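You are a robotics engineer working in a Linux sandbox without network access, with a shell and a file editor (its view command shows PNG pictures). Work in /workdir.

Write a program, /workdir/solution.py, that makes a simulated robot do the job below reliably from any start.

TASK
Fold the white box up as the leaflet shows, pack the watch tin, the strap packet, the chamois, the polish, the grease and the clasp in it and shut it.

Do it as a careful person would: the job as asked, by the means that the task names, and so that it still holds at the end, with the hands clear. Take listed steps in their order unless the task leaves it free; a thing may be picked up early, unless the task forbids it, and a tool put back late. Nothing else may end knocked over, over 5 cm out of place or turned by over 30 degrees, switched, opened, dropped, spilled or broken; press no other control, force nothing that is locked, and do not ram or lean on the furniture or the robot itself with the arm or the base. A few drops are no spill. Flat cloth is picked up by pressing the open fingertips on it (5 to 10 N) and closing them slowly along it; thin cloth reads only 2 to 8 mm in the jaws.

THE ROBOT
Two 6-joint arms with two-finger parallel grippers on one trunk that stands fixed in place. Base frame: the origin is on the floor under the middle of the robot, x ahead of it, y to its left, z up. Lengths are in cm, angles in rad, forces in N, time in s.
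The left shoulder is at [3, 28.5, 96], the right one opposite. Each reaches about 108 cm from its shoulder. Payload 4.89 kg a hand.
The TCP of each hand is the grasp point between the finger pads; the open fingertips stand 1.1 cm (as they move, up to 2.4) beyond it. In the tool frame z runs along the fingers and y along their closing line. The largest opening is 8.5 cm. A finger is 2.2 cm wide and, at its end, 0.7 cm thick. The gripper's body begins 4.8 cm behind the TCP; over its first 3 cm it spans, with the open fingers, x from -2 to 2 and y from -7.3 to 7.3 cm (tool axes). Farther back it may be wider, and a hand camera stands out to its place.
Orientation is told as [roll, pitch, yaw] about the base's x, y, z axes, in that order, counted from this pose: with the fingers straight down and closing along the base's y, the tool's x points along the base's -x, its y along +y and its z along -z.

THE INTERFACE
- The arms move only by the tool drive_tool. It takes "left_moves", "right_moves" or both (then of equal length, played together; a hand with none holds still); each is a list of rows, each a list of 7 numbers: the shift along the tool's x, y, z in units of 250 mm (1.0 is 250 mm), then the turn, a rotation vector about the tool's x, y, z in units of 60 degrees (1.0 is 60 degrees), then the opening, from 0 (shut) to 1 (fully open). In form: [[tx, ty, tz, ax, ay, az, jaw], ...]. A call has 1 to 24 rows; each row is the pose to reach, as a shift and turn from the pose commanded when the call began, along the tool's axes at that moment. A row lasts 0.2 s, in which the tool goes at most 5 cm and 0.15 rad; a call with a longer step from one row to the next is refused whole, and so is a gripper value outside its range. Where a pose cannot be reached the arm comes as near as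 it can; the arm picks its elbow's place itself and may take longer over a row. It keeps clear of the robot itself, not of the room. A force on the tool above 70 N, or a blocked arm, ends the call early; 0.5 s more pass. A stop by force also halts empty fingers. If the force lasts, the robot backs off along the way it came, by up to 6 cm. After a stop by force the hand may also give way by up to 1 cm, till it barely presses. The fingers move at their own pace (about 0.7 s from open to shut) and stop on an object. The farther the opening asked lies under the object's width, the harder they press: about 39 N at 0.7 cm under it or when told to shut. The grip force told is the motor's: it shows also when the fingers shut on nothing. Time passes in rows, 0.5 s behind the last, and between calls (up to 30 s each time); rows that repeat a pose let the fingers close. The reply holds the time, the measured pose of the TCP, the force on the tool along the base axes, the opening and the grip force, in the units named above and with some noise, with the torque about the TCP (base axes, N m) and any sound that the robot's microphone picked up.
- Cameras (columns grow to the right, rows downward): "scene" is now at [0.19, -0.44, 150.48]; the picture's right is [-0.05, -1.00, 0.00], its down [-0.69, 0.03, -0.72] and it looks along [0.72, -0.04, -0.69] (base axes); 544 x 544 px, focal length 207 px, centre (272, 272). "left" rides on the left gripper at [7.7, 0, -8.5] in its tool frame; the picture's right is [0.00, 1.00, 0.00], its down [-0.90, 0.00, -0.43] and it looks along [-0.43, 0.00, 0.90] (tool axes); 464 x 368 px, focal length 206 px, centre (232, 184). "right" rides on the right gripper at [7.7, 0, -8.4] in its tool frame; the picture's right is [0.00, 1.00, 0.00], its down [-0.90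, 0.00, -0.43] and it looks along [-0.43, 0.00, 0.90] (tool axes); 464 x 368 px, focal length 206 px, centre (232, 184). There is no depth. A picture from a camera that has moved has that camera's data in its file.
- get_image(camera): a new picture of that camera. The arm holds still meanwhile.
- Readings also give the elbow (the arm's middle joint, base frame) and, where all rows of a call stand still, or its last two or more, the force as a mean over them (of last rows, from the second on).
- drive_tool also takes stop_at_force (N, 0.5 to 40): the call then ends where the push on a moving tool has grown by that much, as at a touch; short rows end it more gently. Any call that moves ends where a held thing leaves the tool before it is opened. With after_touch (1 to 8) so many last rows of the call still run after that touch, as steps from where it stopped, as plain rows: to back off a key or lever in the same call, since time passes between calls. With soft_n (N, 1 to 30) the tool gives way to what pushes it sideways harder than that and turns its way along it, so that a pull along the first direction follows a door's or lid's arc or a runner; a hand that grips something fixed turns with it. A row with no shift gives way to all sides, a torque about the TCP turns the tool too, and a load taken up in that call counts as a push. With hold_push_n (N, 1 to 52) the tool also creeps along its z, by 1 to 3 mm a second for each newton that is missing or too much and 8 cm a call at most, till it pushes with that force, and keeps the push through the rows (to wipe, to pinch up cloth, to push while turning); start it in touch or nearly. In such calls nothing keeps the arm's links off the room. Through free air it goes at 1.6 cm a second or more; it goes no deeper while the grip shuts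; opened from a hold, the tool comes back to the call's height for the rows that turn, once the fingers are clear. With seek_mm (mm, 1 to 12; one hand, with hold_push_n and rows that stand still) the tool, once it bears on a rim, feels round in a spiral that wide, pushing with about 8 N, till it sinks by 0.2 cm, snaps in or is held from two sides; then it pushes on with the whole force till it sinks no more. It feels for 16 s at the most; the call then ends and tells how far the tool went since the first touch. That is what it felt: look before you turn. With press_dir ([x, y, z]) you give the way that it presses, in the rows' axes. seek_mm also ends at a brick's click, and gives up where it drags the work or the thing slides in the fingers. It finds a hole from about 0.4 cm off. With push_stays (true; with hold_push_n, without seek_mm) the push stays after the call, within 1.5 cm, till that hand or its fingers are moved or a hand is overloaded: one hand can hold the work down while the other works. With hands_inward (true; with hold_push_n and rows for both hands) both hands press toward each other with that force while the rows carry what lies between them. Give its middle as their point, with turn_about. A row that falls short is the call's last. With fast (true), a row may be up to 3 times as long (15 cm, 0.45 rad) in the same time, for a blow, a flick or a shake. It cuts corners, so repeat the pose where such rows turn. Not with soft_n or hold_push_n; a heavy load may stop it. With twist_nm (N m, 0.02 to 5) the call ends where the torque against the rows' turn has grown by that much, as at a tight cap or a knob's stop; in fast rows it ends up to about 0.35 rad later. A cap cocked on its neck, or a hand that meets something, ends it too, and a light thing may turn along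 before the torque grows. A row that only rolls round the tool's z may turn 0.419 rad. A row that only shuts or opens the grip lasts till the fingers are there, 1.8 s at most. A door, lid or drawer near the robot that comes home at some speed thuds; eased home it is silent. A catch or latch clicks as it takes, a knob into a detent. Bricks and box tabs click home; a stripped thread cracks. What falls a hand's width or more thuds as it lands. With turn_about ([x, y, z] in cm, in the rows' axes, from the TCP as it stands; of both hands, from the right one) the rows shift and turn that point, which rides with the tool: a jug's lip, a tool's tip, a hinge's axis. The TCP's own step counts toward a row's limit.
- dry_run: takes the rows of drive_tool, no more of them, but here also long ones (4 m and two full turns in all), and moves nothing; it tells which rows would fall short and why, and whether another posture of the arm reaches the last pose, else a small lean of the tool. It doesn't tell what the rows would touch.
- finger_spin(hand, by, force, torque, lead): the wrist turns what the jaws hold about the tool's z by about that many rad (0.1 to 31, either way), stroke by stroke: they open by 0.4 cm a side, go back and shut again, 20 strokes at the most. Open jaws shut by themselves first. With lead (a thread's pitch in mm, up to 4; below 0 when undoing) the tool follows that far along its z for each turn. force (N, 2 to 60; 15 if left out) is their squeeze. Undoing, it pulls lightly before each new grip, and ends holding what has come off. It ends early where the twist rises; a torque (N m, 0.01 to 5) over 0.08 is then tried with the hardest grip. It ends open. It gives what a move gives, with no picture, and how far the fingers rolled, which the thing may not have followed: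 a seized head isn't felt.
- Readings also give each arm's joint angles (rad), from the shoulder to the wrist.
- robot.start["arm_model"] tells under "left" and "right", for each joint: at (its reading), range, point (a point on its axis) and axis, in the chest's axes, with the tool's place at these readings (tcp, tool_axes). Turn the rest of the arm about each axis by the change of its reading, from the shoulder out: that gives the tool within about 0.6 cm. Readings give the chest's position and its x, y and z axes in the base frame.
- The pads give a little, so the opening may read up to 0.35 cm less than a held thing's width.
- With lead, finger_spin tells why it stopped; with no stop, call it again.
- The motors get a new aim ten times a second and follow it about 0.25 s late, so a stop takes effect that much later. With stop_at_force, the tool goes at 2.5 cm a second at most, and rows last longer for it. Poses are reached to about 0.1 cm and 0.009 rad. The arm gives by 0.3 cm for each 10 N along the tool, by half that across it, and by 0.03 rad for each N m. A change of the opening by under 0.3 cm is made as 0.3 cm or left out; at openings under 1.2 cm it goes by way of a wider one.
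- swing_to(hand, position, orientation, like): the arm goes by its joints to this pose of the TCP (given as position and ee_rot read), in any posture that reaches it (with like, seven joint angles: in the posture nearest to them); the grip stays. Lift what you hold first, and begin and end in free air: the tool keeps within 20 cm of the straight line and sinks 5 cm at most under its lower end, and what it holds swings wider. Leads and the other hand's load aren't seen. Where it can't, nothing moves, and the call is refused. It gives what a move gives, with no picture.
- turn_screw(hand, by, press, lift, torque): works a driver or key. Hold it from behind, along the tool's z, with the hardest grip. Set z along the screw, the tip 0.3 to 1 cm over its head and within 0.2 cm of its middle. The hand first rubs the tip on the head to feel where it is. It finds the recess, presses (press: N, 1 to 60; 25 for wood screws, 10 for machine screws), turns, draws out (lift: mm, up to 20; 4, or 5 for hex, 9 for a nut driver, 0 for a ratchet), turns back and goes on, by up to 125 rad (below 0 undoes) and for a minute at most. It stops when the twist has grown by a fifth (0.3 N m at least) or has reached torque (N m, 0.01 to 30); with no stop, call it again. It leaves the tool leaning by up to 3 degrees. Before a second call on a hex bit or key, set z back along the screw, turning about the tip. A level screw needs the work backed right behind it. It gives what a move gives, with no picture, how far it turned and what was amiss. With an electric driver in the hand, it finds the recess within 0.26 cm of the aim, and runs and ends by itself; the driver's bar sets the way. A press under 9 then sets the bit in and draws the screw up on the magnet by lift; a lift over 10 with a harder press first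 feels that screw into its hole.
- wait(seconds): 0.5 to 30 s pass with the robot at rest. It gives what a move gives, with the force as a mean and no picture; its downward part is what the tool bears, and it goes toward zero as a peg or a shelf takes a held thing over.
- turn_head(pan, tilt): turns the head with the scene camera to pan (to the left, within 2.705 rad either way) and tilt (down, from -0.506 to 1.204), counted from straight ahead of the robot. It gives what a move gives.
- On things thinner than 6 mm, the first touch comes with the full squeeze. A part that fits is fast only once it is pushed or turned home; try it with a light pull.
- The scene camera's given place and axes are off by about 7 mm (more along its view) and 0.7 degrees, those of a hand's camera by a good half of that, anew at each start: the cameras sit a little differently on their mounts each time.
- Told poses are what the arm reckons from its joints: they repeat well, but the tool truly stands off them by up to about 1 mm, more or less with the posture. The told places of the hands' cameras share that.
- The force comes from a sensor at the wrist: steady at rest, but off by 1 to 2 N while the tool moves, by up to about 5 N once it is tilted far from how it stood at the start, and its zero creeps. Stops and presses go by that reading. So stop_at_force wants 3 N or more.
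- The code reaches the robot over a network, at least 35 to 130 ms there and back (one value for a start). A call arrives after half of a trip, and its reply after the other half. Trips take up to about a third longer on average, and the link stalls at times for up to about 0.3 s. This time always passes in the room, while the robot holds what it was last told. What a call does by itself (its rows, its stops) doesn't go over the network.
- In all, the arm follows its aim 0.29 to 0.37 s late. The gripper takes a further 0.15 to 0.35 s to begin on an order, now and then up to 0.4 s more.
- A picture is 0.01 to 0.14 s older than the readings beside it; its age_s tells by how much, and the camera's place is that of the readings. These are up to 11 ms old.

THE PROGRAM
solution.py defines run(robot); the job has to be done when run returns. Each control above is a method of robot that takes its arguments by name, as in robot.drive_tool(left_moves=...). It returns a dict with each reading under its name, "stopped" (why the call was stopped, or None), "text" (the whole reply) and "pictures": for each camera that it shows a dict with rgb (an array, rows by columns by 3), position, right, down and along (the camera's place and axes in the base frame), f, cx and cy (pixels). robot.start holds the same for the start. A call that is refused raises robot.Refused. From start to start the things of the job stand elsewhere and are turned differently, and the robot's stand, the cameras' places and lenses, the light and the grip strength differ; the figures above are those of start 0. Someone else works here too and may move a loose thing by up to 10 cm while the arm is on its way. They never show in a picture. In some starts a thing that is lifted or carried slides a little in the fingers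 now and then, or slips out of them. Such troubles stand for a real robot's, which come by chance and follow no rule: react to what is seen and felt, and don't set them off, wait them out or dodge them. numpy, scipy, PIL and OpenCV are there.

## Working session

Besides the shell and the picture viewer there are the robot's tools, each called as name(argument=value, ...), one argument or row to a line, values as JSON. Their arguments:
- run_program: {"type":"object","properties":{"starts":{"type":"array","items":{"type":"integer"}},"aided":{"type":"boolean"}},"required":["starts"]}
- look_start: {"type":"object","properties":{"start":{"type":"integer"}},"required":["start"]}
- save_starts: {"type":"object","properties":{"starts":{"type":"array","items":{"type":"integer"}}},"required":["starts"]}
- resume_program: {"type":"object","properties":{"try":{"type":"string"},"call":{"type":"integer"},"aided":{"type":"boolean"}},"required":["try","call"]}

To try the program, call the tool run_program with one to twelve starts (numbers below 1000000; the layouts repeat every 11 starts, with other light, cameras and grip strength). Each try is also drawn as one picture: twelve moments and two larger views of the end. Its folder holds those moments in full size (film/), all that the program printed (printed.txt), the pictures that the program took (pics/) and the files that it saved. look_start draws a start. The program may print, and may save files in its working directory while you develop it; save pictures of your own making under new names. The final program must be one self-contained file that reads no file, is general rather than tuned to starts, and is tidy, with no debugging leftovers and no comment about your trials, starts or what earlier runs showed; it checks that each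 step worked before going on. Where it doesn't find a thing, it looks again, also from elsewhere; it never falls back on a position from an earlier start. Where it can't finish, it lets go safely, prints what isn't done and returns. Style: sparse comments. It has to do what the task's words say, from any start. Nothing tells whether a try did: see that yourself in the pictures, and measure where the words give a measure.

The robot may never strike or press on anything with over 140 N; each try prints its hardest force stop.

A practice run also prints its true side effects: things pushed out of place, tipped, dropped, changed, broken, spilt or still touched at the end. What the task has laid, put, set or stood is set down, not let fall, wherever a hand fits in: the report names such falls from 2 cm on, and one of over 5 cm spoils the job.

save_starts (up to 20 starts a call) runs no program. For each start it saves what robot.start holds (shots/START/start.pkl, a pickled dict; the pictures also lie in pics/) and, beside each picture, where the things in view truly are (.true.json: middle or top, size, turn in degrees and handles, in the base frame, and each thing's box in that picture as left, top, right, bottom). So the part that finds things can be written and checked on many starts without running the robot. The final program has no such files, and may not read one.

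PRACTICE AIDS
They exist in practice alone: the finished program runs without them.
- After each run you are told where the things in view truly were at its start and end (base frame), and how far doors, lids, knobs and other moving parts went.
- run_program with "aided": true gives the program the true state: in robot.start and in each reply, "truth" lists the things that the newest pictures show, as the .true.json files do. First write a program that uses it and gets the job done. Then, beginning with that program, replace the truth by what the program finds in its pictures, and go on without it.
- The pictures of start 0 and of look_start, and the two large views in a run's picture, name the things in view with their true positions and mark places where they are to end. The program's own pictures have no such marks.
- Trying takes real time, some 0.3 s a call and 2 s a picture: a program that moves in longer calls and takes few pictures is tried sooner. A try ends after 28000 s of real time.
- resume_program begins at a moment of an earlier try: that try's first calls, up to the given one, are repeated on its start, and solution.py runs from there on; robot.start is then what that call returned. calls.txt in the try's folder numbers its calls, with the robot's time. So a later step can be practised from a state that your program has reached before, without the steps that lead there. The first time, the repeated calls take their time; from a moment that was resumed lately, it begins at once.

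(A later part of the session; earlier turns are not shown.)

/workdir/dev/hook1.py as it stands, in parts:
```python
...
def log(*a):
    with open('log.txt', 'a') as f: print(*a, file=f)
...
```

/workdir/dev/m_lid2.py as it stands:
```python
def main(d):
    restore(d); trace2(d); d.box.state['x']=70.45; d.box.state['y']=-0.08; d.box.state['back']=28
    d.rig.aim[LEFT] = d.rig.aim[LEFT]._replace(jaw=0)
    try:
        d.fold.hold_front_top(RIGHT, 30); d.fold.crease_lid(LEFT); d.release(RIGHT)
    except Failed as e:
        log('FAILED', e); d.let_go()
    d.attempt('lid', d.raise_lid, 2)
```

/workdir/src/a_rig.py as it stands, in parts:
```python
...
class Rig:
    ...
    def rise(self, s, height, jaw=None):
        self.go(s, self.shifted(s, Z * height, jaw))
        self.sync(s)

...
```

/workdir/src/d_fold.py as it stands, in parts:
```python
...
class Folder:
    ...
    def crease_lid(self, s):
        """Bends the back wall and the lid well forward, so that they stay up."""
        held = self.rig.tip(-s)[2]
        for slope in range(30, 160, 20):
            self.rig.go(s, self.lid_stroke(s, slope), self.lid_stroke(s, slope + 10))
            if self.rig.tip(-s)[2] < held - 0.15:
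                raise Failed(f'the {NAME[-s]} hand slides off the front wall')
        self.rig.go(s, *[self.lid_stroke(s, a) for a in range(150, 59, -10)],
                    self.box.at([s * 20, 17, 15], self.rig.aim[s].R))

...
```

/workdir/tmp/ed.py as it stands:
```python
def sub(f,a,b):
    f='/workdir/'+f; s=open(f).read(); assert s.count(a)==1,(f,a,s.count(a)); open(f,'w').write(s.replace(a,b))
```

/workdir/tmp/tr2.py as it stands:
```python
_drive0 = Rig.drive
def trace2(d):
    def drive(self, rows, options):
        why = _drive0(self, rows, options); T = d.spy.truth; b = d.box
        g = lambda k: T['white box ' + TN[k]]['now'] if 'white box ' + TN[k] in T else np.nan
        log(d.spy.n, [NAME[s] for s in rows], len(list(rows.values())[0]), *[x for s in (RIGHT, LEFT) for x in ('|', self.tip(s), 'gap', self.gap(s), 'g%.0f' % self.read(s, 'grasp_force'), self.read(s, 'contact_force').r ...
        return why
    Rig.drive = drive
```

```bash
cd /workdir; python3 - <<'E'
import re
for l in open('runs/068_start304/log.txt'):
    if '|' in l:
        a=l.split('|'); print(a[0][:14], a[1][:48], l[l.index('box'):].strip())
    else: print(l.strip())
E
```

```text
1 ['right'] 19  [62.76  1.94 80.54] gap 0.0 g27 [ 1.  0. -0.] [ box [69.9, -0.2, 74.1] -91.0 back nan lid -0
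2 ['right'] 7   [63.    1.98 79.71] gap 0.0 g27 [ 4. -2. 30.] [ box [69.9, -0.2, 74.2] -91.0 back nan lid -0
3 ['left'] 2   [62.89  1.99 79.62] gap 0.0 g27 [ 2. -1. 28.] [ box [69.9, -0.2, 74.5] -91.0 back nan lid -0
4 ['left'] 2   [62.85  2.01 79.55] gap 0.0 g26 [ 1. -0. 27.] [ box [69.9, -0.2, 74.9] -91.0 back nan lid 2
FAILED the right hand slides off the front wall
5 ['left'] 1   [62.9   2.02 79.54] gap 0.0 g27 [ 2. -2. 29.] [ box [69.8, -0.2, 74.9] -91.0 back nan lid 2
6 ['left'] 2   [62.84  2.02 79.51] gap 0.0 g27 [ 2.  0. 29.] [ box [69.8, -0.2, 75.1] -91.0 back nan lid 2
7 ['left'] 2   [62.71  2.01 77.13] gap 0.0 g27 [0. 0. 1.] [ 0. box [67.7, -0.3, 80.5] -92.0 back 34 lid 2
8 ['right'] 1   [62.79  2.   76.83] gap 1.47 g0 [1. 0. 1.] [ 0. box [67.4, 0.1, 80.9] -91.0 back 35 lid 2
9 ['right'] 2   [59.25  2.02 78.71] gap 1.47 g0 [ 1.  0. -0.] [ box [64.0, 0.2, 74.1] -92.0 back 20 lid 2
10 ['right'] 2  [59.25  2.04 86.75] gap 1.47 g0 [ 1.  0. -1.] [ box [64.0, 0.2, 74.1] -92.0 back 20 lid 2
11 ['left'] 14  [59.28  2.03 86.74] gap 1.47 g0 [ 1.  0. -0.] [ box [64.0, 0.2, 74.1] -92.0 back 20 lid 2
12 ['right'] 1  [ 60.2  -38.07  98.87] gap 8.51 g0 [-0.  0.  1. box [64.0, 0.2, 74.1] -92.0 back 20 lid 2
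== lid call 12 t 434.2 cpu 0
13 ['left', 'r  [ 74.33 -22.55  99.59] gap 8.51 g0 [-1. -1.  1. box [64.0, 0.2, 74.1] -92.0 back 20 lid -3
look 15 beside_box q 0.85 63.7 0.1 -91.5 lid=-4 back=20 err [ 0.1  -0.31  0.  ] 0.4
16 ['left'] 7   [ 74.33 -22.53  99.59] gap 8.51 g0 [-1. -0.  1. box [64.0, 0.2, 74.1] -92.0 back 20 lid -3
17 ['right'] 5  [65.23 -9.73 97.25] gap 8.51 g0 [-0. -0.  1.] [ box [64.0, 0.2, 74.1] -92.0 back 20 lid -3
look 18 over_tray q 0.77 63.7 0.2 -91.8 err [-0.01 -0.32  0.  ] 0.1 top=87/95 inner=92/84
19 ['right'] 1  [55.39 -1.52 75.76] gap 3.01 g0 [0. 0. 0.] [-0. box [64.0, 0.2, 74.1] -92.0 back 20 lid -3
20 ['right'] 1  [55.37 -1.54 75.74] gap 0.96 g4 [-0. -0. -0.] [ box [63.8, 0.2, 74.2] -92.0 back 20 lid -3
21 ['right'] 1  [55.37 -1.54 75.74] gap 0.96 g37 [-0. -0.  0.]  box [63.8, 0.2, 74.2] -92.0 back 20 lid -3
22 ['left'] 13  [55.37 -1.54 75.75] gap 0.96 g37 [-0.  0.  1.]  box [63.8, 0.2, 74.2] -92.0 back 20 lid -3
23 ['right'] 3  [54.91 -1.53 76.2 ] gap 0.96 g36 [ 0.  0. -0.]  box [63.4, 0.2, 76.8] -92.0 back 20 lid -3
24 ['left'] 5   [54.92 -1.52 76.19] gap 0.96 g36 [1. 0. 0.] [-0 box [63.4, 0.2, 76.8] -92.0 back 20 lid -3
25 ['right', '  [61.7  -1.78 76.23] gap 0.96 g36 [-2. -3.  2.]  box [70.1, -0.1, 74.9] -92.0 back 20 lid 6
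26 ['right'] 1  [61.76 -1.75 75.83] gap 0.96 g36 [-1. -2.  2.]  box [70.2, -0.1, 74.5] -92.0 back 20 lid 6
27 ['left'] 9   [61.72 -1.77 75.78] gap 0.96 g37 [-1. -1.  1.]  box [70.1, -0.1, 74.2] -92.0 back 20 lid -1
28 ['right'] 1  [61.72 -1.76 75.86] gap 3.04 g0 [-1.  0.  0.] [ box [70.1, -0.1, 74.1] -92.0 back 20 lid -1
29 ['right'] 2  [61.69 -1.78 82.85] gap 3.04 g0 [-0. -0.  1.] [ box [70.1, -0.1, 74.1] -92.0 back 20 lid -1
30 ['right'] 1  [62.26  2.29 80.56] gap 0.0 g27 [ 1.  1. -0.] [ box [70.1, -0.1, 74.1] -92.0 back 20 lid -1
31 ['right'] 7  [62.31  2.27 80.02] gap 0.0 g27 [ 0. -1. 30.] [ box [70.1, -0.1, 74.2] -92.0 back 20 lid -1
32 ['left'] 2   [62.3   2.27 80.02] gap 0.0 g27 [ 0. -1. 30.] [ box [70.1, -0.1, 74.2] -92.0 back 20 lid 0
33 ['left'] 2   [62.3   2.28 80.02] gap 0.0 g27 [-0. -1. 31.] [ box [70.1, -0.1, 74.2] -92.0 back 20 lid 3
34 ['left'] 2   [62.28  2.28 80.02] gap 0.0 g27 [ 0. -2. 30.] [ box [70.1, -0.1, 74.2] -92.0 back 20 lid 5
35 ['left'] 2   [62.29  2.28 80.02] gap 0.0 g27 [-0. -1. 30.] [ box [70.1, -0.1, 74.2] -92.0 back 20 lid 7
36 ['left'] 2   [62.25  2.31 80.03] gap 0.0 g27 [-2. -1. 31.] [ box [70.1, -0.1, 74.3] -92.0 back 20 lid 27
37 ['left'] 2   [62.3   2.3  80.02] gap 0.0 g26 [-0. -1. 30.] [ box [70.1, -0.1, 74.2] -92.0 back 20 lid 50
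38 ['left'] 2   [62.31  2.31 80.  ] gap 0.0 g26 [-0. -1. 30.] [ box [70.1, -0.1, 74.2] -92.0 back 20 lid 71
39 ['left'] 13  [62.31  2.31 80.  ] gap 0.0 g27 [ 1. -2. 30.] [ box [70.1, -0.1, 74.2] -92.0 back 20 lid 71
40 ['right'] 3  [62.63  2.39 88.55] gap 0.0 g27 [ 0.  1. -0.] [ box [70.1, -0.1, 74.1] -92.0 back 20 lid 71
41 ['left', 'r  [ 73.4  -22.5   99.71] gap 8.51 g0 [-1. -0.  0. box [70.1, -0.1, 74.1] -92.0 back 20 lid 31
look 43 beside_box q 0.81 69.7 -0.1 -92.2 lid=31 back=44 err [-0.01 -0.36  0.  ] -0.2
end 43 492.4 cpu 5
```

```bash
cd /workdir; python3 - <<'E'
import sys; sys.path.insert(0,'tmp')
from ed import sub
sub('src/d_fold.py','''< held - 0.15:
''','''< held - 0.15:
                self.rig.rise(-s, 6)
''')
E
./mk.sh dev/d1.py tmp/st.py tmp/tr2.py dev/m_lid2.py; python3 -c "import solution"
```

```text
(no output)
```

resume_program(
  try="061_start304",
  call=204,
  aided=true,
)

```text
start 304: the program ran to its end; ended at 493 s after 44 calls; force stops 0; side effects: none; picture: runs/069_start304/film.png
truly, at the start (base frame, cm): white box middle [80.0, -16.5, 74.1], turned 20.0 degrees; watch tin middle [69.3, -40.9, 75.1], turned 115.0 degrees; white box inside top [79.9, -16.4, 74.3], turned 20.0 degrees; strap packet middle [89.1, -53.3, 74.9], turned 77.0 degrees; chamois middle [86.5, 20.1, 74.8], turned 157.0 degrees; polish middle [94.5, -39.4, 74.9], turned 37.0 degrees; grease middle [94.9, 4.8, 74.9], turned -38.0 degrees; clasp middle [84.6, 27.1, 74.8], turned -130.0 degrees; white box left front ear middle [72.0, -31.4, 74.1], turned to -0.0 degrees (shut 90.0, open 0.0); white box left side middle [68.2, -20.8, 74.1], turned to 0.0 degrees (shut 90.0, open 0.0); white box inner wall middle [85.6,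 -32.1, 74.1], turned to -0.0 degrees (shut 90.0, open 0.0); white box wall top middle [84.7, -29.6, 74.1], turned to -0.0 degrees (shut 90.0, open 0.0); white box left back ear middle [64.5, -10.4, 74.1], turned to 0.0 degrees (shut 90.0, open 0.0)
truly, at the end (base frame, cm): white box middle [70.0, -3.6, 74.1], turned -87.0 degrees; watch tin middle [69.3, -45.0, 75.1], turned 111.0 degrees; white box inside top [70.2, -3.6, 74.3], turned -87.0 degrees; strap packet middle [89.1, -53.3, 74.9], turned 77.0 degrees; chamois middle [74.2, 26.5, 74.8], turned 159.0 degrees; polish middle [94.5, -39.4, 74.9], turned 37.0 degrees; grease middle [89.5, 34.0, 74.9], turned -21.0 degrees; clasp middle [84.6, 27.1, 74.8], turned -130.0 degrees; white box right lid wing middle [84.7, -14.4, 85.8], turned to 0.2 degrees (shut 90.0, open 0.0); white box left lid wing middle [83.4, 8.7, 85.8], turned to 1.5 degrees (shut 90.0, open 0.0); white box lid flap middle [86.4, -2.8, 95.3], turned to -0.0 degrees (shut 90.0, open 0.0); white box right side middle [70.5, -13.8, 76.6], turned to 89.8 degrees (shut 90.0, open 0.0); white box left side middle [69.5, 6.5, 76.6], turned to 91.5 degrees (shut 90.0, open 0.0); white box right back ear middle [78.7, -10.6, 76.6], turned to 89.3 degrees (shut 90.0, open 0.0); white box lid middle [84.0, -2.9, 85.5], turned to 31.5 degrees (shut 90.0, open 0.0); white box left back ear middle [77.9, 4.2, 76.5], turned to 90.0 degrees (shut 90.0, open 0.0)
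truly, parts that move: white box left front ear turns from 90 (shut) to 0 (open) degrees: -0 at the start, -0 to -0 on the way, -0 at the end; white box left side turns from 90 (shut) to 0 (open) degrees: 0 at the start, 0 to 91.6 on the way, 91.5 at the end; white box inner wall turns from 90 (shut) to 0 (open) degrees: -0 at the start, -0 to 89.3 on the way, 86.1 at the end; white box wall top turns from 90 (shut) to 0 (open) degrees: -0 at the start, -0 to 95 on the way, 93 at the end; white box left back ear turns from 90 (shut) to 0 (open) degrees: 0 at the start, 0 to 90.1 on the way, 90 at the end; white box left lid wing turns from 90 (shut) to 0 (open) degrees: 3 at the start, 1.1 to 3.2 on the way, 1.5 at the end; white box front wall turns from 90 (shut) to 0 (open) degrees: 90.4 at the start, 89.4 to 90.5 on the way, 89.4 at the end; white box right side turns from 90 (shut) to 0 (open) degrees: 89.5 at the start, 89.5 to 89.8 on the way, 89.8 at the end
```

```bash
cd /workdir; python3 - <<'E' | (head -20; tail -3)
import re
for l in open('runs/069_start304/log.txt'):
    if '|' in l:
        a=l.split('|'); print(a[0][:14], a[1][:48], l[l.index('box'):].strip())
    else: print(l.strip())
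E
tail -2 runs/069_start304/log.txt
cat src/*.py src/z_run.txt > solution.py; python3 -c "import solution"; awk 'length>120' solution.py; wc -l solution.py; grep -n "open(\|truth\|pickle" solution.py; cp solution.py tmp/final_070.py
```

```text
1 ['right'] 19  [62.8   2.01 80.56] gap 0.0 g27 [ 1.  0. -0.] [ box [69.9, -0.2, 74.1] -91.0 back nan lid -0
2 ['right'] 7   [62.99  2.04 79.72] gap 0.0 g27 [ 4.  1. 30.] [ box [69.9, -0.2, 74.2] -91.0 back nan lid -0
3 ['left'] 2   [62.89  2.01 79.63] gap 0.0 g27 [ 3. -2. 28.] [ box [69.9, -0.2, 74.5] -91.0 back nan lid -0
4 ['left'] 2   [62.81  2.04 79.56] gap 0.0 g26 [ 2.  1. 29.] [ box [69.9, -0.2, 75.0] -91.0 back nan lid 2
5 ['right'] 2   [62.99  2.01 84.13] gap 0.0 g27 [ 0.  1. -1.] [ box [66.7, -3.3, 74.1] -88.0 back nan lid 1
FAILED the right hand slides off the front wall
6 ['left'] 1   [63.    2.02 84.15] gap 0.0 g27 [ 1.  0. -1.] [ box [66.0, -3.8, 74.1] -87.0 back nan lid 1
7 ['left'] 2   [63.    2.01 84.15] gap 0.0 g27 [ 1.  0. -1.] [ box [65.9, -3.8, 74.1] -87.0 back nan lid 1
8 ['left'] 2   [63.    2.02 84.15] gap 0.0 g26 [ 0.  1. -1.] [ box [65.9, -3.8, 74.1] -87.0 back 30 lid 1
9 ['right'] 1   [63.    2.   84.15] gap 1.47 g0 [ 0.  1. -0.] [ box [65.9, -3.8, 74.1] -87.0 back 30 lid 1
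10 ['right'] 2  [59.45  2.11 86.04] gap 1.47 g0 [ 1.  1. -0.] [ box [65.9, -3.8, 74.1] -87.0 back 30 lid 1
11 ['right'] 2  [59.46  2.02 94.05] gap 1.47 g0 [ 0.  1. -1.] [ box [65.9, -3.8, 74.1] -87.0 back 30 lid -0
12 ['left'] 14  [59.44  2.06 94.06] gap 1.47 g0 [ 1.  1. -0.] [ box [65.9, -3.8, 74.1] -87.0 back 30 lid -0
13 ['right'] 1  [ 60.06 -37.93  98.87] gap 8.51 g0 [-0. -0.  1. box [65.9, -3.8, 74.1] -87.0 back 30 lid -0
== lid call 13 t 435.7 cpu 0
14 ['left', 'r  [ 74.29 -22.56  99.62] gap 8.51 g0 [-1. -0.  0. box [65.9, -3.8, 74.1] -87.0 back 30 lid -0
look 16 beside_box q 0.81 65.6 -3.7 -86.7 lid=-1 back=30 err [-0.14 -0.3   0.  ] 0.1
17 ['left'] 7   [ 74.29 -22.56  99.63] gap 8.51 g0 [-1. -0.  0. box [65.9, -3.8, 74.1] -87.0 back 30 lid -0
18 ['right'] 5  [ 67.87 -13.31  97.3 ] gap 8.51 g0 [-1. -1.  1. box [65.9, -3.8, 74.1] -87.0 back 30 lid -0
look 19 over_tray q 0.62 65.6 -3.8 -86.6 err [-0.07 -0.27  0.  ] 0.2 top=87/95 inner=92/84
 look 44 beside_box q 0.80 69.7 -3.6 -86.9 lid=32 back=45 err [-0.03 -0.31  0.  ] 0.1 
end 44 492.6 cpu 5
1545 solution.py
```

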